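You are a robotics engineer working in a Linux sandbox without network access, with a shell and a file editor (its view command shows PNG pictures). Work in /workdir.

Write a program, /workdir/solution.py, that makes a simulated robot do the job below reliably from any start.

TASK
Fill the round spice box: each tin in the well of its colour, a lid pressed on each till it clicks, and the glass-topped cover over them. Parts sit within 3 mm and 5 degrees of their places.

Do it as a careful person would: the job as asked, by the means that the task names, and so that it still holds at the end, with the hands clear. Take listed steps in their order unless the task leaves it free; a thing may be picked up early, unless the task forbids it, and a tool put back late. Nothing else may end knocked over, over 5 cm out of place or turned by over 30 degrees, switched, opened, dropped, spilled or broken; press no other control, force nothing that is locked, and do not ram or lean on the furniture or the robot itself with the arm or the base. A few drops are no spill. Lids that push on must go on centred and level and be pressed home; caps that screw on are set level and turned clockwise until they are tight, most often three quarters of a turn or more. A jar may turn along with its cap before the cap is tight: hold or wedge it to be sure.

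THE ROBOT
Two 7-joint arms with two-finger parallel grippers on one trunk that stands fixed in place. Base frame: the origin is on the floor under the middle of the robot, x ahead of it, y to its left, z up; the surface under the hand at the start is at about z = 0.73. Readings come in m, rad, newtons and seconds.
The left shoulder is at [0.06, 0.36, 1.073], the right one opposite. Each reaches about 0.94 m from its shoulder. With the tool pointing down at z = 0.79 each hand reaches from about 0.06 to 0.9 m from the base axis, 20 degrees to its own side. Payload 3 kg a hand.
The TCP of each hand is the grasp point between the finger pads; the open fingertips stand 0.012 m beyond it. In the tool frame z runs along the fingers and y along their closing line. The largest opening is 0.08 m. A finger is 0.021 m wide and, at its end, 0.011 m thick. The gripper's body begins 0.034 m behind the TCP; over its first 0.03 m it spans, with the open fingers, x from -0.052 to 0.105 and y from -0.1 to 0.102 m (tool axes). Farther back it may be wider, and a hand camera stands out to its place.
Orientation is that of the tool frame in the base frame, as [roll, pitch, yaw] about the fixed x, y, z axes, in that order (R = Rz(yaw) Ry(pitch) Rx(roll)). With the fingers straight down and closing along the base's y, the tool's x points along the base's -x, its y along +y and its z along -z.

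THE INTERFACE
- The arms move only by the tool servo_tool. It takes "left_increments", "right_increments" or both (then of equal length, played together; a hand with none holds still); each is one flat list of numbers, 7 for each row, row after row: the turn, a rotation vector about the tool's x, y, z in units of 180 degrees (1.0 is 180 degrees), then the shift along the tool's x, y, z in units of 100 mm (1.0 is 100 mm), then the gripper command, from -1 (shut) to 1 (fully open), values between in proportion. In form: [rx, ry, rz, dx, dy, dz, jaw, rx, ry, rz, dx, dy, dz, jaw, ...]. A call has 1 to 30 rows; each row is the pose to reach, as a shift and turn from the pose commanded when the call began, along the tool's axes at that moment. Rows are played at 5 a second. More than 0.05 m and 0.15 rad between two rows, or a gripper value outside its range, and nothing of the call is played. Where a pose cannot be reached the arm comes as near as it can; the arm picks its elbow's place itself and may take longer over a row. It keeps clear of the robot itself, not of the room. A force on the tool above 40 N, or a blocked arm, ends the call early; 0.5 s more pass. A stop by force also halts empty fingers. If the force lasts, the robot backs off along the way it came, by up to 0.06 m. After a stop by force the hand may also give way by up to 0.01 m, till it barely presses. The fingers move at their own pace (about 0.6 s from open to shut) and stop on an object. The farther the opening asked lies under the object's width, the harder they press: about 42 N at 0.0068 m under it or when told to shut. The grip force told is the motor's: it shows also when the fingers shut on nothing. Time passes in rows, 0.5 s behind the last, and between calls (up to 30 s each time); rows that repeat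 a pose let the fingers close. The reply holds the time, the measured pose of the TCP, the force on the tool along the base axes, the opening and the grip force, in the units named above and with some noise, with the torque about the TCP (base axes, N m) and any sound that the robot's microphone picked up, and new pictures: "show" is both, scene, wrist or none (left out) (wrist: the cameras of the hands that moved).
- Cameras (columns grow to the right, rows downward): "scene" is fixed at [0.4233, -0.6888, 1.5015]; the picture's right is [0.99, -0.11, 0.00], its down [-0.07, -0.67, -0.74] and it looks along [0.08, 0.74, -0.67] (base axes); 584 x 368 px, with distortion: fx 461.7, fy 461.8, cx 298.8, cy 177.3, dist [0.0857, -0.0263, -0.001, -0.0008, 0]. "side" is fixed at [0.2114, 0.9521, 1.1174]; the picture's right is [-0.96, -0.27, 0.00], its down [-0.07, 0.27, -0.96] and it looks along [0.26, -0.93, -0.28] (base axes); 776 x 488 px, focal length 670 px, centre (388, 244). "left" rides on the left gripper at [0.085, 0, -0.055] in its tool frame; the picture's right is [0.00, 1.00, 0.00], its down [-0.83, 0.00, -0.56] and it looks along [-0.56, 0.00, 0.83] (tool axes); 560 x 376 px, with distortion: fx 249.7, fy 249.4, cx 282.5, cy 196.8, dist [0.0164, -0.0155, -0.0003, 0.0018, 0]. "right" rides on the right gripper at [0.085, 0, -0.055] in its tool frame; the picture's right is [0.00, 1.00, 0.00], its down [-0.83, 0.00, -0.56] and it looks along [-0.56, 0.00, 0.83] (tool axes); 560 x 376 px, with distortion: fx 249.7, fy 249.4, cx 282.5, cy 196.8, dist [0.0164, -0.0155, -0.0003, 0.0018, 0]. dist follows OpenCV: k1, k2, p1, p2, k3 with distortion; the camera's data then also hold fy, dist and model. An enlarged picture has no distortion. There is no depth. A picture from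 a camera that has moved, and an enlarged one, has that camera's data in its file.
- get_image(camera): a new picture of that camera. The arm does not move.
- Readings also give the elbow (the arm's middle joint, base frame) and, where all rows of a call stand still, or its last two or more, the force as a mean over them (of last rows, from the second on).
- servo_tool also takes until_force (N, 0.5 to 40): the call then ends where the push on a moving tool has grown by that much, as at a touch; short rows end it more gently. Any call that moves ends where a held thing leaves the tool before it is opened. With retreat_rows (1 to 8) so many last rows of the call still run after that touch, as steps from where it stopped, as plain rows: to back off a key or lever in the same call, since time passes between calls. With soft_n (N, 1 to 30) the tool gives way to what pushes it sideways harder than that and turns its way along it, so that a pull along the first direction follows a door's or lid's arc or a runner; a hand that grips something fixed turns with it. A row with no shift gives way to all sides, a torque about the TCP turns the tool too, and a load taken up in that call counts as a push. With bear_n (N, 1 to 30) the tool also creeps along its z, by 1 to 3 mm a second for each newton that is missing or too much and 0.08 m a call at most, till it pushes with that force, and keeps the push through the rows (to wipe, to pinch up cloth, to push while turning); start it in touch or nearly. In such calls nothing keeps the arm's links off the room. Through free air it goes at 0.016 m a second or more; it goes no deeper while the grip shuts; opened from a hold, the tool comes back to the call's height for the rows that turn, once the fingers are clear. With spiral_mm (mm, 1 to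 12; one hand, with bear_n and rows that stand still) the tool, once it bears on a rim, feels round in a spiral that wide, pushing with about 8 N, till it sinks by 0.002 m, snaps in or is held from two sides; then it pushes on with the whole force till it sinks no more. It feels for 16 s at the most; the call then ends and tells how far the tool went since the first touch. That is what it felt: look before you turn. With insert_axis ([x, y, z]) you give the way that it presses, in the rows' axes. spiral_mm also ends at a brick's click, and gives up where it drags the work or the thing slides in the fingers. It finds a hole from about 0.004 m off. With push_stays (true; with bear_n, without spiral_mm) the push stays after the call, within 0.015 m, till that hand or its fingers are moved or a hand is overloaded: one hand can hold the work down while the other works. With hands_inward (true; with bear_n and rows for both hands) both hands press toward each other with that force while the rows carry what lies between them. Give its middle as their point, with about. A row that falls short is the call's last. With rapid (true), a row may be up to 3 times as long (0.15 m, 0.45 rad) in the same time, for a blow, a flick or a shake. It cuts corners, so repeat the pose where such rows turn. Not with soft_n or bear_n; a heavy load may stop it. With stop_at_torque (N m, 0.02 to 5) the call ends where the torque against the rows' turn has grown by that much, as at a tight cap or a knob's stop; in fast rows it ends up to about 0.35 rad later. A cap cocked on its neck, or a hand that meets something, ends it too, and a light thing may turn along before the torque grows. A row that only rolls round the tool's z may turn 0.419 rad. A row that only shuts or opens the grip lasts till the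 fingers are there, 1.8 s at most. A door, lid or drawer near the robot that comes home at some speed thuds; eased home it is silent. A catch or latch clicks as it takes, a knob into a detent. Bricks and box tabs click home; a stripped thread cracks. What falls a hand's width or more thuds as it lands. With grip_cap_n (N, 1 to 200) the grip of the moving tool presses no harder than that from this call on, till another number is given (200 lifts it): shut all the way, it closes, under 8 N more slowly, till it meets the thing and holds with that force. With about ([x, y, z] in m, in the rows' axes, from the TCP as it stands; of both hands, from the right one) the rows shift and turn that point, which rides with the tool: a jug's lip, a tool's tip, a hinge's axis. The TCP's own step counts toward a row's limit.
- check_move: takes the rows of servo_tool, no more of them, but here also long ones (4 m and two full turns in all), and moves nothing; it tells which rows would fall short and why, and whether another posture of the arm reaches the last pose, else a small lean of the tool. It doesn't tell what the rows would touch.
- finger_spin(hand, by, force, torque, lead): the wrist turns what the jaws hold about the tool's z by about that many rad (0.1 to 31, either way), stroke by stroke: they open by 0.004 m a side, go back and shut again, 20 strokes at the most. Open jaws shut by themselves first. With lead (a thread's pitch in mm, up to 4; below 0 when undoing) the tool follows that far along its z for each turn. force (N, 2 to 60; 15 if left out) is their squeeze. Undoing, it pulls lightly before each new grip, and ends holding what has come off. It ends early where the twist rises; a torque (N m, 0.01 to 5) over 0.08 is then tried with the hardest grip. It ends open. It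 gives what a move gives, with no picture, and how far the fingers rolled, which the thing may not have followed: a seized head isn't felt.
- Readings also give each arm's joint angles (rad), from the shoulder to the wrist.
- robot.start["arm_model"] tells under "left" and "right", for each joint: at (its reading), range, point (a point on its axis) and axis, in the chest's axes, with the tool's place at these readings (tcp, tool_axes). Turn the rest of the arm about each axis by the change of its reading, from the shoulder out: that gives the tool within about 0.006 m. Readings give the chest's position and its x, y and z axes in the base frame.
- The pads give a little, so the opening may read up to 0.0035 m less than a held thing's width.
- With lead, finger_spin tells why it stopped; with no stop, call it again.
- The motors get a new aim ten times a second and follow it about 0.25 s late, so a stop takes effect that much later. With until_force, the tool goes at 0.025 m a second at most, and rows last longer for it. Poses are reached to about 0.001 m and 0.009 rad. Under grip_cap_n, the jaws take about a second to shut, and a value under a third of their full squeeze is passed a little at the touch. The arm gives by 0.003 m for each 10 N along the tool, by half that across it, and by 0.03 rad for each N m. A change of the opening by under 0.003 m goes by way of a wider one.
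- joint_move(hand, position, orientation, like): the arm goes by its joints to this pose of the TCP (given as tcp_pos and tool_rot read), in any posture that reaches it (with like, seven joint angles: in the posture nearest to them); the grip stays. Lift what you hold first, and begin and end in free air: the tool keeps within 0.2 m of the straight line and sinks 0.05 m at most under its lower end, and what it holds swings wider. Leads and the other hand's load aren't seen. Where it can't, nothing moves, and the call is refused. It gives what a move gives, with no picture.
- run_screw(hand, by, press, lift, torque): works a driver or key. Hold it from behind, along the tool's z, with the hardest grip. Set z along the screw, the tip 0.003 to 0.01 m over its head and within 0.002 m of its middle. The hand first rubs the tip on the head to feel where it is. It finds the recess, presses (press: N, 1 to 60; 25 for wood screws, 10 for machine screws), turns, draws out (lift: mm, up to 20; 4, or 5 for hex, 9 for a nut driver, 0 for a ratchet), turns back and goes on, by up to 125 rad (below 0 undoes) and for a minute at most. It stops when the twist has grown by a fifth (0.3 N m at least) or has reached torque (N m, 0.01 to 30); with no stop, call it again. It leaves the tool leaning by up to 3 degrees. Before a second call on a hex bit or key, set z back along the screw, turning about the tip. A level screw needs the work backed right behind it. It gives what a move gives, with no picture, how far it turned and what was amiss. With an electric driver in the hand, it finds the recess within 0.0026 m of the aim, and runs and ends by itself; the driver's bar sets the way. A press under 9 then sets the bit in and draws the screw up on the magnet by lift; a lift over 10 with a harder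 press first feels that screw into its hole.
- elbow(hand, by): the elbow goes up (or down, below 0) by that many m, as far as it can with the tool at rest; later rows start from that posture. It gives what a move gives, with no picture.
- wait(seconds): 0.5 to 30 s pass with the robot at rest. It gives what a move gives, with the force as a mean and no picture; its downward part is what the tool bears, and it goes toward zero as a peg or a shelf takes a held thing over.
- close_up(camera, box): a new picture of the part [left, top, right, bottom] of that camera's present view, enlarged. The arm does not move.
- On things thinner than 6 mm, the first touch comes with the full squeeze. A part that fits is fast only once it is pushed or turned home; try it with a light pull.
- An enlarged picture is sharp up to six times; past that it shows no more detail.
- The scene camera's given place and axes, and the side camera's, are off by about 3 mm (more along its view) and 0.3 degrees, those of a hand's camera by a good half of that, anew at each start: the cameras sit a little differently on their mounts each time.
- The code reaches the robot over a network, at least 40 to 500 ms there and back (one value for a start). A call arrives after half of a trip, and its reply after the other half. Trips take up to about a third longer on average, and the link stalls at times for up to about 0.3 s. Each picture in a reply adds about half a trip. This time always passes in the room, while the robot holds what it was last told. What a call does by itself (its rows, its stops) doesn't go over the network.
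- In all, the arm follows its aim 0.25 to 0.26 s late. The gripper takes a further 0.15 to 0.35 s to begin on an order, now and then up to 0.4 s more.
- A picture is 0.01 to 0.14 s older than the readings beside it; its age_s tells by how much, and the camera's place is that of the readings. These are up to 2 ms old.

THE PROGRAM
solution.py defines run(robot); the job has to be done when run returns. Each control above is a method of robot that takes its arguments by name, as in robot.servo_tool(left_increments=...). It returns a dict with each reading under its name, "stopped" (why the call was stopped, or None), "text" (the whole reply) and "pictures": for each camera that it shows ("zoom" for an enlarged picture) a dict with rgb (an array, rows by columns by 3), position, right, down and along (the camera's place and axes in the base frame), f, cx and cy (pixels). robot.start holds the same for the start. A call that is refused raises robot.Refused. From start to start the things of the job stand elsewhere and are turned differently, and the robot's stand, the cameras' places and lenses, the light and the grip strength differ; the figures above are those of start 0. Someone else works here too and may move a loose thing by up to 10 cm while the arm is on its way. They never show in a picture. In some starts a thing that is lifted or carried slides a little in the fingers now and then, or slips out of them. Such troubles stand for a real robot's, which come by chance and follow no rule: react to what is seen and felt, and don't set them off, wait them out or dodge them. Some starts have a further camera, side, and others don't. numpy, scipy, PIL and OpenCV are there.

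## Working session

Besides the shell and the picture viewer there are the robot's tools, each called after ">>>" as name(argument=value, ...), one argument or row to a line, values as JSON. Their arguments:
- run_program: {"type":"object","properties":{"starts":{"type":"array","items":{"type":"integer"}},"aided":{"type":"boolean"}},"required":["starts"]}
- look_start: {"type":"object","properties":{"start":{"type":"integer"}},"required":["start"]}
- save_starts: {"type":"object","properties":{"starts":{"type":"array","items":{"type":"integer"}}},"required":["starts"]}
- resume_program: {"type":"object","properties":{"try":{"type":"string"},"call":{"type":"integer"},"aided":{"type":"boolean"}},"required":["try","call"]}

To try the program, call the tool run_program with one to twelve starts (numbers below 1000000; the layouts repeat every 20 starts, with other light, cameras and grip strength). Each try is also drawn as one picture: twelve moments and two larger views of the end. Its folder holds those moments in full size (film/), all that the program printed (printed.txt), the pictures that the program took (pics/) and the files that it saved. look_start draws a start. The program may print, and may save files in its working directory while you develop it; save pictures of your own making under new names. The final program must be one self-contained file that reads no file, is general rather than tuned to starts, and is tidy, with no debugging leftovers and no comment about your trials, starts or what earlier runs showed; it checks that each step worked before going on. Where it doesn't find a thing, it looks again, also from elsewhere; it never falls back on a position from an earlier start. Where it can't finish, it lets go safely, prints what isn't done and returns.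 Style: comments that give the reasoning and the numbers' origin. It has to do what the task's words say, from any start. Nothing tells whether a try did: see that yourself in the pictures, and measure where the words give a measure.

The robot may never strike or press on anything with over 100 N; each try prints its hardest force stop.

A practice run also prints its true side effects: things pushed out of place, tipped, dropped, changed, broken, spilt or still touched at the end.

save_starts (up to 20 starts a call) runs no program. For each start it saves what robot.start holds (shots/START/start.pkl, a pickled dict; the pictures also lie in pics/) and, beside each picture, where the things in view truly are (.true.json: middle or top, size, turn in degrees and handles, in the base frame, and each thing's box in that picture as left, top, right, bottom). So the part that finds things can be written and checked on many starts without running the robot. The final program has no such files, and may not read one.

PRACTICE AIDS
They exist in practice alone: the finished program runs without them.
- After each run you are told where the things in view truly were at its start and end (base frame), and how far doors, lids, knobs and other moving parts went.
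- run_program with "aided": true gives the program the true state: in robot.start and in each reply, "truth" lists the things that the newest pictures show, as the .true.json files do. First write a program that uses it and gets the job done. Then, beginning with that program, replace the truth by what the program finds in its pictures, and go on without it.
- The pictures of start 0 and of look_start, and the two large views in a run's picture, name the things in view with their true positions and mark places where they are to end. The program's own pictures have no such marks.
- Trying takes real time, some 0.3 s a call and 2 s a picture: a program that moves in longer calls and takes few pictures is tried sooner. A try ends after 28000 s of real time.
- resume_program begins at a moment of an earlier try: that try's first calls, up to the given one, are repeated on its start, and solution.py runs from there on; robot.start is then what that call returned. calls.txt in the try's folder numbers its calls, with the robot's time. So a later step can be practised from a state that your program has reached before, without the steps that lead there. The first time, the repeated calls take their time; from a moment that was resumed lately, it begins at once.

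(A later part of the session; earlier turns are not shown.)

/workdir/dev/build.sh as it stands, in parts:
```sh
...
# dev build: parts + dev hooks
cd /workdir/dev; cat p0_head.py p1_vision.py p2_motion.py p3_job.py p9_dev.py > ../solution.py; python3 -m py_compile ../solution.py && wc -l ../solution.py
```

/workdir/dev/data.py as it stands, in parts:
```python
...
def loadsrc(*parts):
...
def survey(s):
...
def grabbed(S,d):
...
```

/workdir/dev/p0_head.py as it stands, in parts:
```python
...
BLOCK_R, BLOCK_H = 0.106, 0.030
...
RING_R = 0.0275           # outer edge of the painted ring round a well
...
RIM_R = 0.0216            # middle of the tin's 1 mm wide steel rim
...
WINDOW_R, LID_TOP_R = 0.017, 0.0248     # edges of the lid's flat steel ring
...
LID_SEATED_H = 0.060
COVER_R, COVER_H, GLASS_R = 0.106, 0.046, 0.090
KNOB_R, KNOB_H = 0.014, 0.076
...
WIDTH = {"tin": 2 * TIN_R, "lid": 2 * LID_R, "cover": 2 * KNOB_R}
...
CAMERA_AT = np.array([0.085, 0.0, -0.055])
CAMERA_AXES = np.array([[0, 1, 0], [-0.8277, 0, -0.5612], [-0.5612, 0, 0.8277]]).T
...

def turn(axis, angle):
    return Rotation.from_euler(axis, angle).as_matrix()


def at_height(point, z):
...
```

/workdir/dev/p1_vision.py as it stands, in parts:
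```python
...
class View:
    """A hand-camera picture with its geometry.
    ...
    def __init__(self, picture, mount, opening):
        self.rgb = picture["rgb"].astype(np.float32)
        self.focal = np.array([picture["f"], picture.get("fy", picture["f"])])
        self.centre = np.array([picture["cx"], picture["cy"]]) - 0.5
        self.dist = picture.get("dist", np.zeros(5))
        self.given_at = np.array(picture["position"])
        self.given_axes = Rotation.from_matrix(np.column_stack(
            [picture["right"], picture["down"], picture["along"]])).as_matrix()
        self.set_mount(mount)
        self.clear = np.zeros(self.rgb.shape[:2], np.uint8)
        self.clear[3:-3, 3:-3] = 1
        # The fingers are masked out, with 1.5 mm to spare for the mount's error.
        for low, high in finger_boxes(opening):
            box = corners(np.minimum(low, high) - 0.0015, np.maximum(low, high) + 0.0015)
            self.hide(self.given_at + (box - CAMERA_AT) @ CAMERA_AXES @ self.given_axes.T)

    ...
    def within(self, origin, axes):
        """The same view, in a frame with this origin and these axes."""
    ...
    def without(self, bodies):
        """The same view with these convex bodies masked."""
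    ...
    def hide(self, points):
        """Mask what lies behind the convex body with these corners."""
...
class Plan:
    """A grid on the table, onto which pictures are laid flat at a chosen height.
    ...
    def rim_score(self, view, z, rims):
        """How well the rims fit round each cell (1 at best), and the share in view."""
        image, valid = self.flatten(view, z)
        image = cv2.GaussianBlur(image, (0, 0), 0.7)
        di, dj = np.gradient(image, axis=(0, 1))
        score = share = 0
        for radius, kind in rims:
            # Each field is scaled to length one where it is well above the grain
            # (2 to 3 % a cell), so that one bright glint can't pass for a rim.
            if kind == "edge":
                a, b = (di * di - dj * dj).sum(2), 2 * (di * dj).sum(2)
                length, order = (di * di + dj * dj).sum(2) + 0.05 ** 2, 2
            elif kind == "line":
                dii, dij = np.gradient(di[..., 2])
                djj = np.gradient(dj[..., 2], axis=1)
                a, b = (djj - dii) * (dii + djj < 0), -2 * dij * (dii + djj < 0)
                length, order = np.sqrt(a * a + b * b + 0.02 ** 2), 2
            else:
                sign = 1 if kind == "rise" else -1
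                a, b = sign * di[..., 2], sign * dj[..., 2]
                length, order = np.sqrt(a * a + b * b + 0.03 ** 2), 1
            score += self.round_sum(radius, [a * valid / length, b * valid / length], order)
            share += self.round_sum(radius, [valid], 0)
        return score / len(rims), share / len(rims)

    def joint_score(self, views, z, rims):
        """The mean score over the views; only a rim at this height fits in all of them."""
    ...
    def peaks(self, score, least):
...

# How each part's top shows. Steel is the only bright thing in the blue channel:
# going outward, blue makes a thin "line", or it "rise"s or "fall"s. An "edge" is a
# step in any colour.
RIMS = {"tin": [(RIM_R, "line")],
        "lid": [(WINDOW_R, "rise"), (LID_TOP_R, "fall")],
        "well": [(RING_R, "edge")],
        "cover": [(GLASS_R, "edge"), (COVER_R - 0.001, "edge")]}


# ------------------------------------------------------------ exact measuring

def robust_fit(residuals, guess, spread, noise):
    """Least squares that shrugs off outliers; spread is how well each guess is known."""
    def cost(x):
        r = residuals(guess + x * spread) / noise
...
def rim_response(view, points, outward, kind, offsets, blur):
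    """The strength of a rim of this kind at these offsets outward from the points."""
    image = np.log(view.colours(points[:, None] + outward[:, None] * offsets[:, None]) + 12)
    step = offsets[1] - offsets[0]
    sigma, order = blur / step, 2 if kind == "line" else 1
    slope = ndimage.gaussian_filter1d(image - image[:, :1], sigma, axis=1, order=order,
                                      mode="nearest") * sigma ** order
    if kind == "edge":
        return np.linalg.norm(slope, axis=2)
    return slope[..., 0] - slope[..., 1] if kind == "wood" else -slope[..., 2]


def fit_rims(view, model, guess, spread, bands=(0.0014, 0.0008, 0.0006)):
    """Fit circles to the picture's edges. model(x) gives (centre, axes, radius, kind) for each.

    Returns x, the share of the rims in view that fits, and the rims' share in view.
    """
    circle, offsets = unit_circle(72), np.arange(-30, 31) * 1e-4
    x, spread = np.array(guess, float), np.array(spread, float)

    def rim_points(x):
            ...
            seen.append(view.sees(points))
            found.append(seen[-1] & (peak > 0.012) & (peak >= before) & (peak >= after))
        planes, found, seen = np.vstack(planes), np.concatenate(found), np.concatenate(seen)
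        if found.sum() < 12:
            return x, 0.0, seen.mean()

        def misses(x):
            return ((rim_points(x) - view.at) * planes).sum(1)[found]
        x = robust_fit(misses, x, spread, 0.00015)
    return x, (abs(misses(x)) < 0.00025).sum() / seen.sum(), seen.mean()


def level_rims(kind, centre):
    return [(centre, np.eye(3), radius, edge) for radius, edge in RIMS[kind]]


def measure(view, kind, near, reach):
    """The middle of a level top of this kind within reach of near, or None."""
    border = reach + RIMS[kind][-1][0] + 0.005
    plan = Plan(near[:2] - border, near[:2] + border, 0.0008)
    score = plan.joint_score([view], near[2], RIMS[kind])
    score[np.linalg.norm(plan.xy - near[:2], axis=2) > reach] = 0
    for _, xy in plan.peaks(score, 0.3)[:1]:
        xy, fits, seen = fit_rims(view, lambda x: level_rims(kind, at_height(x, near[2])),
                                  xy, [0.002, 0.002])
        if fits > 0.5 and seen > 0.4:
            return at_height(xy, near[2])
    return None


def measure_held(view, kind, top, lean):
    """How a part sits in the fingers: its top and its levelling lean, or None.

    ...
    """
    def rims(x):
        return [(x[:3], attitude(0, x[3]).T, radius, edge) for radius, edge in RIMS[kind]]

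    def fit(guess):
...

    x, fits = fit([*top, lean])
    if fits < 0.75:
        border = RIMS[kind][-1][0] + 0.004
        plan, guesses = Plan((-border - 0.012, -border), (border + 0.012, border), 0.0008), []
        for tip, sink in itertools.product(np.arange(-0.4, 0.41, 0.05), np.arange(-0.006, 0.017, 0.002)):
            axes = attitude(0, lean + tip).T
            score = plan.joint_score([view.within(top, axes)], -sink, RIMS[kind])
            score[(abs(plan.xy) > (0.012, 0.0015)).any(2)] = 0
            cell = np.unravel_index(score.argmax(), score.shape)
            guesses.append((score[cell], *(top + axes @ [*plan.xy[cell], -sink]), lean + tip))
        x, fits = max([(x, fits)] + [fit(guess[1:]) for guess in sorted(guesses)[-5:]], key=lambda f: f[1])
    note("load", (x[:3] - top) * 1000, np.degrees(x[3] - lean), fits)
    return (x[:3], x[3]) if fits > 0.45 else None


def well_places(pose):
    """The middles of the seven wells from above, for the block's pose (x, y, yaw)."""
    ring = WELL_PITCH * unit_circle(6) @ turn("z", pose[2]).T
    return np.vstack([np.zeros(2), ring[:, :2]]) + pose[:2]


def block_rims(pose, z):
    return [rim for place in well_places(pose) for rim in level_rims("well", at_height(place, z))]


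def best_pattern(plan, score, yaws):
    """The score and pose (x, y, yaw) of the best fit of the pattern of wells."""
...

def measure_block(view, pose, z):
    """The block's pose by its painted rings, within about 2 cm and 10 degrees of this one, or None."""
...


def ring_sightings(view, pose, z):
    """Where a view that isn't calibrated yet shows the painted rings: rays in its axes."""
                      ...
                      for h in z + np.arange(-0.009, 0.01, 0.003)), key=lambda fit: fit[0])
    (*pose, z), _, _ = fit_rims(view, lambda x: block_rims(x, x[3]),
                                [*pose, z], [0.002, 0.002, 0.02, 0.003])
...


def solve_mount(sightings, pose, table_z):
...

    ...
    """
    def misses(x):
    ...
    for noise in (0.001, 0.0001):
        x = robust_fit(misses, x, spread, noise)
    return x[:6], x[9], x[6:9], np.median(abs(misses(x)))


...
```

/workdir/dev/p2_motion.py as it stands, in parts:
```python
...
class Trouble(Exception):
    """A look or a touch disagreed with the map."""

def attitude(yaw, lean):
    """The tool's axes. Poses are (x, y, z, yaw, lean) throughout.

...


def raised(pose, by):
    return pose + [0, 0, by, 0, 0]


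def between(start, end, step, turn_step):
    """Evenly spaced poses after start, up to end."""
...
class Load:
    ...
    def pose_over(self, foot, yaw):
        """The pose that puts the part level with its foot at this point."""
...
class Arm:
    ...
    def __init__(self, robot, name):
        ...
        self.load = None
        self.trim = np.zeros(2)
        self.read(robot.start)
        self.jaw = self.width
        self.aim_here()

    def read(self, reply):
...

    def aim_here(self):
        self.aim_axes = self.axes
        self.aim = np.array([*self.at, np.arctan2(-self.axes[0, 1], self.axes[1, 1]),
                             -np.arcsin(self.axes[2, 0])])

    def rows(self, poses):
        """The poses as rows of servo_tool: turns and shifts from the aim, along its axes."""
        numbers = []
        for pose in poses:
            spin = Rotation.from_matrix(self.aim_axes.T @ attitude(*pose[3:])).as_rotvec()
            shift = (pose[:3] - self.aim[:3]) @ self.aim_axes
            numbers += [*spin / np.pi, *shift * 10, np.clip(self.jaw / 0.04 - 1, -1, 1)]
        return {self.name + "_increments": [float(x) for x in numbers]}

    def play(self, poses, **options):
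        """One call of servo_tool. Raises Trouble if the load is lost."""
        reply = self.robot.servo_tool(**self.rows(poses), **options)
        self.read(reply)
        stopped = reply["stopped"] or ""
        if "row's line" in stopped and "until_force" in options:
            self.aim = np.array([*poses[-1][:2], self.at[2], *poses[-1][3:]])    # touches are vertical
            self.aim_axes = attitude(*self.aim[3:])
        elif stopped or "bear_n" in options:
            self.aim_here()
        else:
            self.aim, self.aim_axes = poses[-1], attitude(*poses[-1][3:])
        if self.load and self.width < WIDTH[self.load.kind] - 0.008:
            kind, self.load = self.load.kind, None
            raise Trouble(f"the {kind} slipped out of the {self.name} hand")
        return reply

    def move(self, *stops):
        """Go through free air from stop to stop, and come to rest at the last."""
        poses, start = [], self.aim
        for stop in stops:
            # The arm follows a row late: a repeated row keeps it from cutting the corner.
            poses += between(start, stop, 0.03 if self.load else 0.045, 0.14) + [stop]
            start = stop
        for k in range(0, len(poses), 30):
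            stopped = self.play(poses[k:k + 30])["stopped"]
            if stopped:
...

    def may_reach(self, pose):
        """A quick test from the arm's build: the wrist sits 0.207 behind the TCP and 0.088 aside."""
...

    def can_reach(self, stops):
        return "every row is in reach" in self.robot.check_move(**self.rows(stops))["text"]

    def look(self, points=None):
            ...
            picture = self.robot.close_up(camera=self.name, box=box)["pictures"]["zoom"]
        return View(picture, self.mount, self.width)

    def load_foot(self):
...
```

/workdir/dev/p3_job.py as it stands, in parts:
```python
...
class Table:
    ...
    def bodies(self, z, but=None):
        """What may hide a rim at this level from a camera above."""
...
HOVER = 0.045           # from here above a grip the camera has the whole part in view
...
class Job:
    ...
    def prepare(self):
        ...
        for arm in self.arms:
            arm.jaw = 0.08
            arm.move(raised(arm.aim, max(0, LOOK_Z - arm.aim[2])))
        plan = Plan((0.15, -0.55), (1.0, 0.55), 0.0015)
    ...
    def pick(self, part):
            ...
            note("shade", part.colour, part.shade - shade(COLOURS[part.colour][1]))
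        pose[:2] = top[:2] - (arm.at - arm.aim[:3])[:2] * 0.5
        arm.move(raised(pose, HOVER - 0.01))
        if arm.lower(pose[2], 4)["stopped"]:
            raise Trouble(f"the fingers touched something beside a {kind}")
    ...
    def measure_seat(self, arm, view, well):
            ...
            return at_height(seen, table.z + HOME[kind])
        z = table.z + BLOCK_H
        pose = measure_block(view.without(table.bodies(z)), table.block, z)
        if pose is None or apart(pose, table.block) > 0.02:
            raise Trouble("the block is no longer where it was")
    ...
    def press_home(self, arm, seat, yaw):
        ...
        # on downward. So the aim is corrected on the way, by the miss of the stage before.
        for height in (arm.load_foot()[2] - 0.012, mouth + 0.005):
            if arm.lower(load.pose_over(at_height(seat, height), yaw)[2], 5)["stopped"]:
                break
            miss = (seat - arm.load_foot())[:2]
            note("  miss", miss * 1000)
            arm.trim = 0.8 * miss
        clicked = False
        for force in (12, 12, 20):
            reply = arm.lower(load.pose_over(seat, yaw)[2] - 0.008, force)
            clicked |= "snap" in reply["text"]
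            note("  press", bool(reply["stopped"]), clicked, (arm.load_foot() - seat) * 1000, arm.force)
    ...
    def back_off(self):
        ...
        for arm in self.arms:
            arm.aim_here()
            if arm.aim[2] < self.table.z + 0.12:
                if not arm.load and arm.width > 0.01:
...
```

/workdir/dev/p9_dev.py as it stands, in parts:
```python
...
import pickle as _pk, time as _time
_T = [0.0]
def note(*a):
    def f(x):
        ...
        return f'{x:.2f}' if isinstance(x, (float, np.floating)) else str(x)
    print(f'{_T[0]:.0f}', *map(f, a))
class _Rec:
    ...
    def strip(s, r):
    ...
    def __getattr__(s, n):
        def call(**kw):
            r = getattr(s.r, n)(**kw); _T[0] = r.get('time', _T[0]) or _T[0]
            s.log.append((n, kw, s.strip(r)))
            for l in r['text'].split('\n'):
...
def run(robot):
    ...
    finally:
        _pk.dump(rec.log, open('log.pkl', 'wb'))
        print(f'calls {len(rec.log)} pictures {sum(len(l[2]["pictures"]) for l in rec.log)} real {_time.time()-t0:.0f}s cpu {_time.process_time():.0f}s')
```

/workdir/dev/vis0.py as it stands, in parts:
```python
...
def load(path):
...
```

```bash
cd /workdir/dev; python3 - <<'E'
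def sub(s,a,b,n=1):
    assert s.count(a)>=1,a
    return s.replace(a,b)
s=open('p0_head.py').read()
s=sub(s,"0.106, 0.046, 0.090","0.106, 0.046, 0.0887")
s=sub(s,'''def turn(axis, angle):
    return Rotation.from_euler(axis, angle).as_matrix()
''','''def about_z(angle):
    cos, sin = np.cos(angle), np.sin(angle)
    return np.array([[cos, -sin, 0], [sin, cos, 0], [0, 0, 1]])


def attitude(yaw, lean):
    """The tool's axes. Poses are (x, y, z, yaw, lean) throughout.

    lean tips the hand toward its camera, about the closing line. That line stays
    level, so a part gripped with some lean is level again at that lean and any yaw.
    """
    cos, sin = np.cos(lean), np.sin(lean)
    return about_z(yaw) @ np.array([[-cos, 0, sin], [0, 1, 0], [-sin, 0, -cos]])
''')
open('p0_head.py','w').write(s)
import numpy as np
from scipy.spatial.transform import Rotation as R
l=0.3; print(np.allclose(R.from_euler('y',-l).as_matrix()@np.diag([-1,1,-1]),[[-np.cos(l),0,np.sin(l)],[0,1,0],[-np.sin(l),0,-np.cos(l)]]))

s=open('p1_vision.py').read()
s=sub(s,'turn("z", ','about_z(')
s=sub(s,'''        # The fingers are masked out, with 1.5 mm to spare for the mount's error.
''','''        self.tool_axes = self.given_axes @ CAMERA_AXES.T
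        self.tool_at = self.given_at - self.tool_axes @ CAMERA_AT
        # The fingers are masked out, with 1.5 mm to spare for the mount's error.
''')
s=sub(s,"self.hide(self.given_at + (box - CAMERA_AT) @ CAMERA_AXES @ self.given_axes.T)","self.hide(self.tool_at + box @ self.tool_axes.T)")
s=sub(s,'''                sign = 1 if kind == "rise" else -1
                a, b = sign * di[..., 2], sign * dj[..., 2]
''','''                a, b = di @ STEPS[kind], dj @ STEPS[kind]
''')
a=s.index("# How each part's top shows."); b=s.index('# ------------------------------------------------------------ exact')
s=s[:a]+'''# How each part's top shows. Steel is the only bright thing in the blue channel:
# going outward, blue makes a thin "line", or it "rise"s or "fall"s. At "wood" the
# picture turns redder, and an "edge" is a step in any colour.
STEPS = {"rise": np.float32([0, 0, 1]), "fall": np.float32([0, 0, -1]), "wood": np.float32([2, -2, 0])}
RIMS = {"tin": [(RIM_R, "line")],
        "lid": [(WINDOW_R, "rise"), (LID_TOP_R, "fall")],
        "well": [(RING_R, "edge")],
        "cover": [(GLASS_R, "wood")]}
# For exact work only a sharp rim will do; a rounded one shifts with the line of sight.
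SHARP_RIM = {"tin": (RIM_R, "line"), "lid": (WINDOW_R, "edge"),
             "well": (RING_R, "edge"), "cover": (GLASS_R, "wood")}


'''+s[b:]
s=sub(s,'''    return slope[..., 0] - slope[..., 1] if kind == "wood" else -slope[..., 2]
''','''    return -slope[..., 2] if kind == "line" else slope @ STEPS[kind]
''')
s=sub(s,"bands=(0.0014, 0.0008, 0.0006)):","bands=(0.0014, 0.0008, 0.0006), noise=0.00015):")
s=sub(s,"robust_fit(misses, x, spread, 0.00015)","robust_fit(misses, x, spread, noise)")
s=sub(s,"(abs(misses(x)) < 0.00025)","(abs(misses(x)) < 1.7 * noise)")
s=sub(s,"return [(centre, np.eye(3), radius, edge) for radius, edge in RIMS[kind]]","return [(centre, np.eye(3), *SHARP_RIM[kind])]")
s=sub(s,"return [(x[:3], attitude(0, x[3]).T, radius, edge) for radius, edge in RIMS[kind]]","return [(x[:3], attitude(0, x[3]).T, *SHARP_RIM[kind])]")
a=s.index("    if fits < 0.75:"); b=s.index('    note("load"')
s=s[:a]+'''    if fits < 0.75:
        border, guesses = RIMS[kind][-1][0] + 0.004, []
        plan = Plan((-border - 0.012, -border), (border + 0.012, border), border / 25)
        for tip, sink in itertools.product(np.arange(-0.4, 0.41, 0.08), np.arange(-0.006, 0.017, 0.002)):
            axes = attitude(0, lean + tip).T
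            score = plan.joint_score([view.within(top, axes)], -sink, RIMS[kind])
            score[(abs(plan.xy) > (0.012, 1.5 * plan.cell)).any(2)] = 0
            cell = np.unravel_index(score.argmax(), score.shape)
            guesses.append((score[cell], *(top + axes @ [*plan.xy[cell], -sink]), lean + tip))
        x, fits = max([(x, fits)] + [fit(guess[1:]) for guess in sorted(guesses)[-4:]], key=lambda f: f[1])
'''+s[b:]
s=sub(s,"if fits > 0.45 else None","if fits > 0.6 else None")
s=sub(s,'''def block_rims(pose, z):
    return [rim for place in well_places(pose) for rim in level_rims("well", at_height(place, z))]''','''def block_rims(kind, pose, z):
    return [rim for place in well_places(pose) for rim in level_rims(kind, at_height(place, z))]''')
s=sub(s,"block_rims(x, x[3])",'block_rims("well", x, x[3])')
a=s.index("def measure_block("); b=s.index('def ring_sightings(')
s=s[:a]+'''def measure_block(view, kind, pose, z):
    """The block's pose near this one, by its painted rings or by the lids on it, or None."""
    plan = Plan(pose[:2] - 0.12, pose[:2] + 0.12, 0.001)
    score, _ = plan.rim_score(view, z, RIMS[kind])
    _, pose = best_pattern(plan, score, pose[2] + np.radians(np.arange(-10, 10.1, 1)))
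    # The tins have 0.7 mm of play, so the lids keep less closely to the pattern.
    pose, fits, seen = fit_rims(view, lambda x: block_rims(kind, x, z), pose, [0.002, 0.002, 0.02],
                                *([(0.0018, 0.0014), 0.0006] if kind == "lid" else []))
    note("block fits", fits, seen)
    return pose if fits > 0.4 and seen > 0.08 else None


'''+s[b:]
s=sub(s,"    plan = Plan(near[:2] - border, near[:2] + border, 0.0008)","    plan = Plan(near[:2] - border, near[:2] + border, 0.001)")
open('p1_vision.py','w').write(s)

s=open('p2_motion.py').read()
a=s.index("def attitude("); b=s.index('def raised(')
s=s[:a]+s[b:]
a=s.index("    def aim_here(self):"); b=s.index('    def may_reach(')
s=s[:a]+'''    def aim_here(self):
        self.told_at, self.told_axes = self.at, self.axes
        self.aim = np.array([*self.at, np.arctan2(-self.axes[0, 1], self.axes[1, 1]),
                             -np.arcsin(self.axes[2, 0])])

    def aim_at(self, pose):
        self.aim, self.told_at, self.told_axes = pose, pose[:3], attitude(*pose[3:])

    def rows(self, poses):
        """The poses as rows of servo_tool: turns and shifts from the pose last told, along its axes."""
        numbers = []
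        for pose in poses:
            spin = Rotation.from_matrix(self.told_axes.T @ attitude(*pose[3:])).as_rotvec()
            shift = (pose[:3] - self.told_at) @ self.told_axes
            numbers += [*spin / np.pi, *shift * 10, self.jaw / 0.04 - 1]
        return [float(x) for x in numbers]

    def servo(self, rows, **options):
        """One call of servo_tool. Raises Trouble if the load is lost."""
        reply = self.robot.servo_tool(**{self.name + "_increments": rows}, **options)
        self.read(reply)
        if reply["stopped"] or "bear_n" in options:
            self.aim_here()
        if self.load and self.width < WIDTH[self.load.kind] - 0.008:
            kind, self.load = self.load.kind, None
            raise Trouble(f"the {kind} slipped out of the {self.name} hand")
        return reply

    def move(self, *stops):
        """Go through free air from stop to stop, and come to rest at the last."""
        poses, start = [], self.aim
        for stop in stops:
            # The arm follows a row late: a repeated row keeps it from cutting the corner.
            poses += between(start, stop, 0.03 if self.load else 0.04, 0.13) + [stop]
            start = stop
        poses.append(start)
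        for k in range(0, len(poses), 30):
            stopped = self.servo(self.rows(poses[k:k + 30]))["stopped"]
            if stopped:
                raise Trouble(f"the {self.name} arm {stopped}")
            self.aim_at(poses[k:k + 30][-1])
        if np.linalg.norm(self.at - self.told_at) > 0.008:
            self.aim_here()
            raise Trouble(f"the {self.name} arm fell short")
        # Rows count from a pose that the robot doesn't report. Its tally here is drawn a
        # quarter of the way toward each reading at rest, so that it can't drift away.
        twist = Rotation.from_matrix(self.told_axes.T @ self.axes).as_rotvec()
        self.told_at = self.told_at + (self.at - self.told_at) / 4
        self.told_axes = self.told_axes @ Rotation.from_rotvec(twist / 4).as_matrix()

    def lower(self, z, force, aside=(0, 0)):
        """Go straight down to z, or till the push has grown by this force."""
        start = self.aim + [*aside, 0, 0, 0]
        end = raised(start, z - start[2])
        reply = self.servo(self.rows(between(start, end, 0.005, 0.13) + [end]), until_force=force)
        if not reply["stopped"]:
            self.aim_at(end)
        elif "row's line" in reply["stopped"]:
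            self.aim_at(raised(end, self.at[2] - z))
        return reply

    def still_rows(self, n):
        return [0.0, 0.0, 0.0, 0.0, 0.0, 0.0, float(self.jaw / 0.04 - 1)] * n

    def set_jaws(self, opening):
        self.jaw = opening
        self.servo(self.still_rows(1))

'''+s[b:]
s=sub(s,'''self.robot.check_move(**self.rows(stops))["text"]''','''self.robot.check_move(
            **{self.name + "_increments": self.rows(stops)})["text"]''')
s=sub(s,"        self.trim = np.zeros(2)\n","")
s=sub(s,"self.jaw = self.width\n","self.jaw = 0.08\n")
s=sub(s,'''        return View(picture, self.mount, self.width)
''','''        view = View(picture, self.mount, self.width)
        self.at, self.axes = view.tool_at, view.tool_axes
        return view
''')
open('p2_motion.py','w').write(s)

s=open('p3_job.py').read()
s=sub(s,'turn("z", ','about_z(')
s=sub(s,'''        z = table.z + BLOCK_H
        pose = measure_block(view.without(table.bodies(z)), table.block, z)
''','''        by, z = ("well", table.z + BLOCK_H) if kind == "tin" else ("lid", table.z + LID_SEATED_H)
        pose = measure_block(view.without(table.bodies(z)), by, table.block, z)
''')
s=sub(s,'''        for height in (arm.load_foot()[2] - 0.012, mouth + 0.005):
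            if arm.lower(load.pose_over(at_height(seat, height), yaw)[2], 5)["stopped"]:
                break
            miss = (seat - arm.load_foot())[:2]
            note("  miss", miss * 1000)
            arm.trim = 0.8 * miss
        clicked = False
        for force in (12, 12, 20):
            reply = arm.lower(load.pose_over(seat, yaw)[2] - 0.008, force)
''','''        miss = np.zeros(2)
        for height in (arm.load_foot()[2] - 0.012, mouth + 0.005):
            touched = arm.lower(load.pose_over(at_height(seat, height), yaw)[2], 5, 0.7 * miss)["stopped"]
            miss = (seat - arm.load_foot())[:2] * (not touched)
            note("  miss", miss * 1000, touched or "")
            if touched:
                break
        clicked = False
        for force in (12, 12, 20):
            reply, miss = arm.lower(load.pose_over(seat, yaw)[2] - 0.008, force, 0.6 * miss), np.zeros(2)
''')
s=sub(s,"            arm.aim_here()\n","")
s=sub(s,"            arm.jaw = 0.08\n            arm.move(raised(arm.aim, max","            arm.move(raised(arm.aim, max")
s=sub(s,'''        pose[:2] = top[:2] - (arm.at - arm.aim[:3])[:2] * 0.5
        arm.move(raised(pose, HOVER - 0.01))
        if arm.lower(pose[2], 4)["stopped"]:''','''        pose[:2] = top[:2]
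        arm.move(raised(pose, HOVER - 0.01))
        if arm.lower(pose[2], 4, 0.5 * (top - arm.at)[:2])["stopped"]:''')
open('p3_job.py','w').write(s)

s=open('p9_dev.py').read()
s=sub(s,"    print(f'{_T[0]:.0f}', *map(f, a))","    line = ' '.join([f'{_T[0]:.0f}', f'#{_N[0]}', *map(f, a)]); _LINES.append(line)\n    if _LOUD[0]: print(line)")
s=sub(s,"_T = [0.0]","_T, _N, _LINES, _LOUD = [0.0], [0], [], [False]")
s=sub(s,"s.log.append((n, kw, s.strip(r)))","s.log.append((n, kw, s.strip(r))); _N[0] += 1")
s=sub(s,"        _pk.dump(","        open('notes.txt', 'w').write('\\n'.join(_LINES) + '\\n')\n        _pk.dump(")
s=sub(s,"print(f'calls","print(f'troubles {sum(\"TROUBLE\" in l for l in _LINES)} calls")
open('p9_dev.py','w').write(s)
E
./build.sh; cat > t11.py <<'E'
from data import *
S=loadsrc('p0_head','p1_vision','p2_motion','p3_job','p9_dev')
for d in ('010_start41','010_start48'):
    G=grabbed(S,d); S._LOUD[0]=True
    for n,i,v,a,r in G:
        if n=='measure_held' and (a[0]!='tin' or d=='x'):
            t0=time.time(); S.measure_held(v,*a); 
        if n=='measure' and a[0]=='cover': print(S.measure(v,*a))
M=pickle.load(open('mounts.pkl','rb'))
for s in range(21,41,2):
    log,T=survey(s); t0=time.time()
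    V=[S.View(l[4],M[s,l[1]][0],0.08) for l in log if l[0][0]=='s']
    P=S.Plan((0.2,-0.52),(1.0,0.48),0.0015)
    print(s,[round(float(v),2) for v,p in P.peaks(P.joint_score(V,0.776,S.RIMS['cover']),0.1)[:3]],round(time.time()-t0,1),end='; ')
E
python3 t11.py
```

```text
True
1239 ../solution.py
0 #0 load [0.48 -0.84 -0.67] 0.33 0.93
0 #0 load [0.15 0.30 -0.42] -0.03 0.99
0 #0 load [0.09 -0.17 -0.91] -0.02 0.97
0 #0 load [0.40 -1.23 -0.74] 0.21 0.97
0 #0 load [0.08 -0.08 -0.47] 0.30 0.90
0 #0 load [-0.74 -1.58 -0.82] 0.15 0.96
0 #0 load [-0.02 -1.86 -0.41] 0.40 0.99
[ 0.43297895 -0.28837459  0.77521881]
[ 0.43326222 -0.28792467  0.77521881]
[ 0.43345375 -0.28837718  0.77521881]
0 #0 load [0.52 0.33 0.58] -0.82 0.67
0 #0 load [1.09 -0.60 -0.73] 0.20 1.00
[ 0.43491561 -0.28876185  0.77521881]
[ 0.43491777 -0.28890016  0.77521881]
0 #0 load [-0.06 0.03 0.26] -0.86 0.60
0 #0 load [1.19 0.47 -0.60] 0.14 0.97
0 #0 load [0.39 0.32 -0.66] 0.37 0.89
0 #0 load [-0.56 -0.53 -0.44] -0.02 0.97
0 #0 load [0.10 -0.88 -0.41] 1.60 0.76
0 #0 load [-0.40 -0.55 -0.32] 0.08 0.97
0 #0 load [0.32 -0.32 0.10] -0.02 0.99
0 #0 load [0.82 -0.83 -0.90] 0.08 0.97
[ 0.55491514 -0.29044665  0.77640149]
[ 0.5549254  -0.290455    0.77640149]
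[ 0.55503591 -0.29051407  0.77640149]
[ 0.55505023 -0.29023349  0.77640149]
[ 0.55502807 -0.29043286  0.77640149]
[ 0.55472276 -0.2901306   0.77640149]
21 [0.9, 0.22, 0.22] 1.5; 23 [0.91, 0.35, 0.29] 1.6; 25 [0.9, 0.36, 0.26] 1.6; 27 [0.91, 0.27, 0.23] 1.6; 29 [0.92, 0.37, 0.36] 1.6; 31 [0.92, 0.38, 0.34] 1.6; 33 [0.91, 0.31, 0.29] 1.6; 35 [0.9, 0.38, 0.36] 1.6; 37 [0.9, 0.36, 0.29] 1.6; 39 [0.93, 0.28, 0.23] 1.6; 
```

>>> run_program(
  starts=[43,44,45,52,55,59],
)

```text
start 43: the program ran to its end; ended at 915 s after 522 calls; force stops 0; side effects: none; picture: runs/011_start43/film.png
truly, at the start (base frame, m): round spice block middle [0.388, 0.035, 0.745], turned -84.0 degrees; green cardamom tin middle [0.407, 0.236, 0.752], turned -116.0 degrees; red cloves tin middle [0.644, 0.275, 0.752], turned -10.0 degrees; yellow ginger tin middle [0.319, 0.289, 0.752], turned -113.0 degrees; blue cinnamon tin middle [0.493, 0.197, 0.752], turned -87.0 degrees; white pepper tin middle [0.309, 0.199, 0.752], turned -65.0 degrees; purple fennel tin middle [0.403, 0.308, 0.752], turned -89.0 degrees; black nutmeg tin middle [0.518, 0.275, 0.752], turned -65.0 degrees; glass-topped cover middle [0.402, -0.223, 0.768], turned -86.0 degrees; window lid middle [0.585, 0.193, 0.736], turned 102.0 degrees; window lid middle [0.556, 0.111, 0.736], turned 88.0 degrees; window lid middle [0.587, 0.041, 0.736], turned 94.0 degrees; window lid middle [0.555, -0.034, 0.736], turned 100.0 degrees; window lid middle [0.581, -0.299, 0.736], turned -116.0 degrees; window lid middle [0.576, -0.143, 0.736], turned 95.0 degrees; window lid middle [0.685, -0.284, 0.736], turned 49.0 degrees
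truly, at the end (base frame, m): round spice block middle [0.39, 0.034, 0.745], turned -85.0 degrees; green cardamom tin middle [0.39, 0.034, 0.764], turned -113.0 degrees; red cloves tin middle [0.396, -0.034, 0.764], turned 45.0 degrees; yellow ginger tin middle [0.451, 0.005, 0.764], turned 155.0 degrees; blue cinnamon tin middle [0.445, 0.073, 0.764], turned -90.0 degrees; white pepper tin middle [0.384, 0.102, 0.764], turned -90.0 degrees; purple fennel tin middle [0.328, 0.062, 0.764], turned -118.0 degrees; black nutmeg tin middle [0.335, -0.006, 0.764], turned -65.0 degrees; glass-topped cover middle [0.39, 0.033, 0.79], turned -86.0 degrees; window lid middle [0.39, 0.034, 0.784], turned 78.0 degrees; window lid middle [0.384, 0.102, 0.784], turned 73.0 degrees; window lid middle [0.445, 0.073, 0.784], turned 74.0 degrees; window lid middle [0.328, 0.062, 0.784], turned 72.0 degrees; window lid middle [0.396, -0.034, 0.784], turned -80.0 degrees; window lid middle [0.451, 0.005, 0.784], turned 73.0 degrees; window lid middle [0.335, -0.006, 0.784], turned 22.0 degrees
troubles 5 calls 523 pictures 137 real 1064s cpu 164s

start 44: the program crashed; ended at 145 s after 79 calls; force stops 0; side effects: sp ginger is still touched; picture: runs/011_start44/film.png
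truly, at the start (base frame, m): round spice block middle [0.405, -0.029, 0.745], turned -92.0 degrees; green cardamom tin middle [0.513, 0.132, 0.752], turned -9.0 degrees; red cloves tin middle [0.569, 0.228, 0.752], turned -108.0 degrees; yellow ginger tin middle [0.277, 0.222, 0.752], turned -153.0 degrees; blue cinnamon tin middle [0.652, 0.252, 0.752], turned -140.0 degrees; white pepper tin middle [0.373, 0.143, 0.752], turned 51.0 degrees; purple fennel tin middle [0.37, 0.231, 0.752], turned -74.0 degrees; black nutmeg tin middle [0.448, 0.233, 0.752], turned -71.0 degrees; glass-topped cover middle [0.392, -0.271, 0.768], turned -89.0 degrees; window lid middle [0.601, 0.139, 0.736], turned 88.0 degrees; window lid middle [0.565, 0.06, 0.736], turned 76.0 degrees; window lid middle [0.575, -0.021, 0.736], turned 96.0 degrees; window lid middle [0.573, -0.104, 0.736], turned 83.0 degrees; window lid middle [0.59, -0.18, 0.736], turned 83.0 degrees; window lid middle [0.578, -0.261, 0.736], turned 71.0 degrees; window lid middle [0.581, -0.37, 0.736], turned 151.0 degrees
truly, at the end (base frame, m): round spice block middle [0.404, -0.029, 0.745], turned -92.0 degrees; green cardamom tin middle [0.404, -0.029, 0.764], turned -9.0 degrees; red cloves tin middle [0.569, 0.228, 0.752], turned -108.0 degrees; yellow ginger tin middle [0.278, 0.223, 0.798], turned -153.0 degrees; blue cinnamon tin middle [0.464, 0.004, 0.764], turned -140.0 degrees; white pepper tin middle [0.373, 0.143, 0.752], turned 51.0 degrees; purple fennel tin middle [0.37, 0.231, 0.752], turned -74.0 degrees; black nutmeg tin middle [0.448, 0.233, 0.752], turned -71.0 degrees; glass-topped cover middle [0.392, -0.271, 0.768], turned -89.0 degrees; window lid middle [0.601, 0.139, 0.736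], turned 88.0 degrees; window lid middle [0.565, 0.06, 0.736], turned 76.0 degrees; window lid middle [0.575, -0.021, 0.736], turned 96.0 degrees; window lid middle [0.573, -0.104, 0.736], turned 83.0 degrees; window lid middle [0.59, -0.18, 0.736], turned 83.0 degrees; window lid middle [0.578, -0.261, 0.736], turned 71.0 degrees; window lid middle [0.581, -0.37, 0.736], turned 151.0 degrees
troubles 8 calls 80 pictures 23 real 173s cpu 30s
Traceback (most recent call last):
  File "solution.py", line 1235, in run
    try: _run(rec)
         ~~~~^^^^^
  File "solution.py", line 1203, in run
    Job(robot).work()
    ~~~~~~~~~~~~~~~^^
  File "solution.py", line 1199, in work
    self.go(arm, self.rest_pose(arm))
    ~~~~~~~^^^^^^^^^^^^^^^^^^^^^^^^^^
  File "solution.py", line 855, in go
    arm.move(*stops)
    ~~~~~~~~^^^^^^^^
  File "solution.py", line 636, in move
    raise Trouble(f"the {self.name} arm fell short")
<run_path>.Trouble: the left arm fell short

start 45: the program ran to its end; ended at 511 s after 305 calls; force stops 0; side effects: none; picture: runs/011_start45/film.png
truly, at the start (base frame, m): round spice block middle [0.502, 0.04, 0.745], turned -87.0 degrees; green cardamom tin middle [0.502, 0.197, 0.752], turned -109.0 degrees; red cloves tin middle [0.811, 0.253, 0.752], turned 10.0 degrees; yellow ginger tin middle [0.424, 0.309, 0.752], turned 114.0 degrees; blue cinnamon tin middle [0.601, 0.199, 0.752], turned -88.0 degrees; white pepper tin middle [0.422, 0.231, 0.752], turned 146.0 degrees; purple fennel tin middle [0.514, 0.284, 0.752], turned -96.0 degrees; black nutmeg tin middle [0.662, 0.295, 0.752], turned -62.0 degrees; glass-topped cover middle [0.479, -0.216, 0.768], turned 172.0 degrees; window lid middle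 [0.682, 0.192, 0.736], turned 96.0 degrees; window lid middle [0.661, 0.109, 0.736], turned 82.0 degrees; window lid middle [0.658, 0.034, 0.736], turned 95.0 degrees; window lid middle [0.673, -0.062, 0.736], turned 91.0 degrees; window lid middle [0.662, -0.146, 0.736], turned -125.0 degrees; window lid middle [0.824, -0.261, 0.736], turned 172.0 degrees; window lid middle [0.664, -0.292, 0.736], turned 120.0 degrees
truly, at the end (base frame, m): round spice block middle [0.502, 0.04, 0.745], turned -87.0 degrees; green cardamom tin middle [0.502, 0.04, 0.764], turned -108.0 degrees; red cloves tin middle [0.505, -0.028, 0.764], turned 59.0 degrees; yellow ginger tin middle [0.562, 0.009, 0.764], turned 114.0 degrees; blue cinnamon tin middle [0.558, 0.078, 0.764], turned -85.0 degrees; white pepper tin middle [0.498, 0.107, 0.764], turned 146.0 degrees; purple fennel tin middle [0.441, 0.07, 0.764], turned -127.0 degrees; black nutmeg tin middle [0.445, 0.002, 0.764], turned -61.0 degrees; glass-topped cover middle [0.502, 0.039, 0.79], turned 172.0 degrees; window lid middle [0.502, 0.04, 0.784], turned 72.0 degrees; window lid middle [0.498, 0.107, 0.784], turned 86.0 degrees; window lid middle [0.558, 0.078, 0.784], turned 76.0 degrees; window lid middle [0.441, 0.07, 0.784], turned 66.0 degrees; window lid middle [0.562, 0.009, 0.784], turned -156.0 degrees; window lid middle [0.445, 0.002, 0.784], turned -176.0 degrees; window lid middle [0.505, -0.028, 0.784], turned 156.0 degrees
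troubles 1 calls 306 pictures 65 real 606s cpu 73s

start 52: the program ran to its end; ended at 585 s after 271 calls; force stops 0; side effects: none; picture: runs/011_start52/film.png
truly, at the start (base frame, m): round spice block middle [0.574, 0.063, 0.745], turned -87.0 degrees; green cardamom tin middle [0.554, 0.229, 0.752], turned 143.0 degrees; red cloves tin middle [0.876, 0.284, 0.752], turned -159.0 degrees; yellow ginger tin middle [0.437, 0.354, 0.752], turned -68.0 degrees; blue cinnamon tin middle [0.637, 0.248, 0.752], turned -161.0 degrees; white pepper tin middle [0.482, 0.23, 0.752], turned -86.0 degrees; purple fennel tin middle [0.546, 0.337, 0.752], turned 138.0 degrees; black nutmeg tin middle [0.712, 0.372, 0.752], turned 138.0 degrees; glass-topped cover middle [0.564, -0.173, 0.768], turned 0.0 degrees; window lid middle [0.779, 0.284, 0.736], turned 29.0 degrees; window lid middle [0.737, 0.16, 0.736], turned 79.0 degrees; window lid middle [0.73, 0.088, 0.736], turned 90.0 degrees; window lid middle [0.739, -0.031, 0.736], turned 102.0 degrees; window lid middle [0.729, -0.133, 0.736], turned 137.0 degrees; window lid middle [0.848, -0.263, 0.736], turned 113.0 degrees; window lid middle [0.724, -0.229, 0.736], turned 78.0 degrees
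truly, at the end (base frame, m): round spice block middle [0.574, 0.063, 0.745], turned -87.0 degrees; green cardamom tin middle [0.575, 0.063, 0.764], turned 143.0 degrees; red cloves tin middle [0.876, 0.284, 0.752], turned -159.0 degrees; yellow ginger tin middle [0.635, 0.032, 0.764], turned -96.0 degrees; blue cinnamon tin middle [0.632, 0.101, 0.764], turned -161.0 degrees; white pepper tin middle [0.482, 0.23, 0.752], turned -86.0 degrees; purple fennel tin middle [0.546, 0.337, 0.752], turned 138.0 degrees; black nutmeg tin middle [0.712, 0.372, 0.752], turned 138.0 degrees; glass-topped cover middle [0.564, -0.173, 0.768], turned 0.0 degrees; window lid middle [0.779, 0.284, 0.736], turned 29.0 degrees; window lid middle [0.737, 0.16, 0.736], turned 79.0 degrees; window lid middle [0.73, 0.088, 0.736], turned 90.0 degrees; window lid middle [0.739, -0.031, 0.736], turned 102.0 degrees; window lid middle [0.729, -0.133, 0.736], turned 137.0 degrees; window lid middle [0.848, -0.263, 0.736], turned 113.0 degrees; window lid middle [0.724, -0.229, 0.736], turned 78.0 degrees
troubles 8 calls 272 pictures 99 real 714s cpu 176s

start 55: the program ran to its end; ended at 722 s after 380 calls; force stops 0; side effects: none; picture: runs/011_start55/film.png
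truly, at the start (base frame, m): round spice block middle [0.467, 0.071, 0.745], turned -89.0 degrees; green cardamom tin middle [0.46, 0.24, 0.752], turned 80.0 degrees; red cloves tin middle [0.619, 0.345, 0.752], turned -82.0 degrees; yellow ginger tin middle [0.38, 0.355, 0.752], turned -131.0 degrees; blue cinnamon tin middle [0.54, 0.256, 0.752], turned -172.0 degrees; white pepper tin middle [0.369, 0.236, 0.752], turned -86.0 degrees; purple fennel tin middle [0.782, 0.311, 0.752], turned 102.0 degrees; black nutmeg tin middle [0.518, 0.341, 0.752], turned -60.0 degrees; glass-topped cover middle [0.454, -0.171, 0.768], turned -89.0 degrees; window lid middle [0.622, 0.272, 0.736], turned 73.0 degrees; window lid middle [0.625, 0.178, 0.736], turned 73.0 degrees; window lid middle [0.626, 0.08, 0.736], turned 102.0 degrees; window lid middle [0.622, 0.002, 0.736], turned 98.0 degrees; window lid middle [0.628, -0.072, 0.736], turned 81.0 degrees; window lid middle [0.625, -0.178, 0.736], turned -36.0 degrees; window lid middle [0.762, -0.258, 0.736], turned 25.0 degrees
truly, at the end (base frame, m): round spice block middle [0.467, 0.07, 0.745], turned -88.0 degrees; green cardamom tin middle [0.467, 0.07, 0.764], turned 82.0 degrees; red cloves tin middle [0.468, 0.002, 0.764], turned -47.0 degrees; yellow ginger tin middle [0.527, 0.037, 0.764], turned -167.0 degrees; blue cinnamon tin middle [0.525, 0.106, 0.764], turned -172.0 degrees; white pepper tin middle [0.466, 0.138, 0.764], turned -86.0 degrees; purple fennel tin middle [0.408, 0.102, 0.764], turned 102.0 degrees; black nutmeg tin middle [0.41, 0.035, 0.764], turned -61.0 degrees; glass-topped cover middle [0.466, 0.07, 0.79], turned -89.0 degrees; window lid middle [0.467, 0.07, 0.784], turned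 43.0 degrees; window lid middle [0.466, 0.138, 0.784], turned 109.0 degrees; window lid middle [0.525, 0.106, 0.784], turned 78.0 degrees; window lid middle [0.408, 0.102, 0.784], turned 115.0 degrees; window lid middle [0.527, 0.037, 0.784], turned 50.0 degrees; window lid middle [0.41, 0.035, 0.784], turned -1.0 degrees; window lid middle [0.468, 0.002, 0.784], turned 55.0 degrees
troubles 5 calls 381 pictures 92 real 834s cpu 146s

start 59: the program ran to its end; ended at 532 s after 303 calls; force stops 0; side effects: none; picture: runs/011_start59/film.png
truly, at the start (base frame, m): round spice block middle [0.441, -0.075, 0.745], turned -90.0 degrees; green cardamom tin middle [0.446, 0.088, 0.752], turned -122.0 degrees; red cloves tin middle [0.593, 0.182, 0.752], turned -154.0 degrees; yellow ginger tin middle [0.382, 0.189, 0.752], turned -77.0 degrees; blue cinnamon tin middle [0.544, 0.088, 0.752], turned -78.0 degrees; white pepper tin middle [0.365, 0.095, 0.752], turned 135.0 degrees; purple fennel tin middle [0.489, 0.188, 0.752], turned -176.0 degrees; black nutmeg tin middle [0.738, 0.144, 0.752], turned -29.0 degrees; glass-topped cover middle [0.444, -0.319, 0.768], turned -97.0 degrees; window lid middle [0.622, 0.089, 0.736], turned 97.0 degrees; window lid middle [0.618, 0.01, 0.736], turned 88.0 degrees; window lid middle [0.596, -0.093, 0.736], turned 105.0 degrees; window lid middle [0.624, -0.165, 0.736], turned 0.0 degrees; window lid middle [0.631, -0.271, 0.736], turned -65.0 degrees; window lid middle [0.732, -0.391, 0.736], turned 41.0 degrees; window lid middle [0.626, -0.419, 0.736], turned 62.0 degrees
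truly, at the end (base frame, m): round spice block middle [0.441, -0.076, 0.745], turned -90.0 degrees; green cardamom tin middle [0.441, -0.076, 0.764], turned -121.0 degrees; red cloves tin middle [0.441, -0.144, 0.764], turned -119.0 degrees; yellow ginger tin middle [0.5, -0.11, 0.764], turned -131.0 degrees; blue cinnamon tin middle [0.5, -0.042, 0.764], turned -78.0 degrees; white pepper tin middle [0.441, -0.008, 0.764], turned 134.0 degrees; purple fennel tin middle [0.383, -0.042, 0.764], turned 150.0 degrees; black nutmeg tin middle [0.383, -0.111, 0.764], turned 5.0 degrees; glass-topped cover middle [0.44, -0.076, 0.79], turned -97.0 degrees; window lid middle [0.441, -0.076, 0.784], turned 71.0 degrees; window lid middle [0.441, -0.008, 0.784], turned 115.0 degrees; window lid middle [0.5, -0.042, 0.784], turned 80.0 degrees; window lid middle [0.383, -0.042, 0.784], turned 26.0 degrees; window lid middle [0.5, -0.11, 0.784], turned -95.0 degrees; window lid middle [0.383, -0.111, 0.784], turned 1.0 degrees; window lid middle [0.441, -0.144, 0.784], turned 32.0 degrees
troubles 1 calls 304 pictures 60 real 588s cpu 59s
```

```bash
cd /workdir/runs; for s in 43 44 45 52 55 59; do echo "== $s"; grep -B2 "TROUBLE\|HEARD" 011_start$s/notes.txt | grep -v "^--" | cut -c1-150 | head -24; cat 011_start$s/printed.txt | grep "Not seen"; done
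```

```text
== 43
139 #69 shade yellow [-0.01 -0.12 0.13]
144 #72 gripped [-0.09 -2.19 -5.64] 44.50
147 #73 TROUBLE the tin slipped out of the left hand
192 #94 shade yellow [-0.01 -0.06 0.14]
198 #97 gripped [1.08 -0.73 -5.14] 44.80
200 #98 TROUBLE the tin slipped out of the left hand
299 #159   press True False [-2.09 0.93 5.59] [-4.10 1.90 0.40]
299 #160 load [0.44 0.00 -0.13] -0.84 0.98
301 #161 TROUBLE a tin doesn't go home
401 #218   press True False [-0.18 -0.57 3.43] [-1.90 3.40 -0.60]
401 #219 load [0.33 -0.02 0.25] -2.52 1.00
402 #220 TROUBLE a tin doesn't go home
505 #277   press True False [0.12 -0.89 3.50] [-0.60 1.00 2.20]
505 #278 load [0.04 -0.02 0.07] -0.44 1.00
507 #279 TROUBLE a tin doesn't go home
== 44
132 #67 shade yellow [-0.05 -0.03 0.14]
138 #70 gripped [-1.46 -0.47 -4.64] 44.50
139 #71 TROUBLE the left arm fell short
139 #72 TROUBLE the left arm fell short
140 #73 TROUBLE the left arm fell short
141 #74 TROUBLE the left arm fell short
142 #75 TROUBLE the left arm fell short
143 #76 TROUBLE the left arm fell short
143 #77 TROUBLE the left arm fell short
144 #78 TROUBLE the left arm fell short
== 45
102 #48   press True False [0.18 0.47 0.67] [-0.70 0.90 0.90]
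105 #51 grip tin blue [0.602 0.198] left [0.000 0.000] 29.00
107 #53 TROUBLE a tin is no longer where it was seen
== 52
203 #119   press True False [0.42 -0.26 16.61] [0.00 0.30 0.30]
203 #120 load [-0.17 -0.06 0.02] 0.24 0.98
205 #121 TROUBLE a tin doesn't go home
282 #157   miss [0.27 -0.20] 
285 #158   press True False [0.19 -0.27 0.64] [0.50 -0.50 0.40]
288 #160 TROUBLE no grip on a tin is clear and in reach
315 #179 lid 7 [0.97, 0.96, 0.96, 0.95, 0.94, 0.94, 0.92]
315 #179 tin 4 [0.91, 0.79, 0.71, 0.67, 0.46, 0.45]
315 #179 TROUBLE no grip on a tin is clear and in reach
363 #197 lid 7 [0.97, 0.97, 0.96, 0.96, 0.95, 0.95, 0.95]
363 #197 tin 4 [0.9, 0.81, 0.77, 0.71, 0.5, 0.46]
363 #197 TROUBLE no grip on a tin is clear and in reach
411 #215 lid 7 [0.98, 0.98, 0.97, 0.97, 0.97, 0.97, 0.94]
411 #215 tin 4 [0.91, 0.83, 0.77, 0.72, 0.45, 0.43]
411 #215 TROUBLE no grip on a tin is clear and in reach
459 #233 lid 7 [0.98, 0.97, 0.96, 0.96, 0.95, 0.93, 0.9]
459 #233 tin 4 [0.85, 0.78, 0.75, 0.7, 0.5, 0.42]
459 #233 TROUBLE no grip on a tin is clear and in reach
507 #251 lid 7 [0.97, 0.97, 0.97, 0.96, 0.96, 0.95, 0.94]
507 #251 tin 4 [0.9, 0.73, 0.72, 0.68, 0.46, 0.45]
507 #251 TROUBLE no grip on a tin is clear and in reach
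557 #269 lid 7 [0.98, 0.97, 0.97, 0.97, 0.97, 0.95, 0.94]
557 #269 tin 4 [0.91, 0.78, 0.74, 0.69, 0.54, 0.52]
557 #269 TROUBLE no grip on a tin is clear and in reach
== 55
221 #119   press True False [0.66 0.78 0.24] [-0.60 1.10 1.00]
224 #122 grip tin purple [0.782 0.314] left [37.50 -5.73] -1.66
224 #122 TROUBLE the left hand has no clear way
254 #141 tin 2 [0.81, 0.45, 0.44, 0.4]
254 #142 grip tin purple [0.785 0.312] left [37.50 -5.73] -1.81
254 #142 TROUBLE the left hand has no clear way
299 #160 lid 7 [0.97, 0.97, 0.96, 0.96, 0.95, 0.94, 0.9]
299 #160 tin 2 [0.92, 0.47, 0.41, 0.4]
299 #160 TROUBLE no grip on a tin is clear and in reach
343 #178 tin 2 [0.93, 0.43, 0.43, 0.4]
343 #179 grip tin purple [0.784 0.314] left [37.50 -5.73] -1.78
343 #179 TROUBLE the left hand has no clear way
392 #197 tin 2 [0.92, 0.44, 0.42, 0.4]
392 #198 grip tin purple [0.784 0.314] left [37.50 -5.73] -1.78
392 #198 TROUBLE the left hand has no clear way
== 59
138 #68 shade yellow [0.00 -0.34 -0.01]
145 #71 gripped [1.04 0.20 -4.50] 44.60
147 #72 TROUBLE the tin slipped out of the left hand
```

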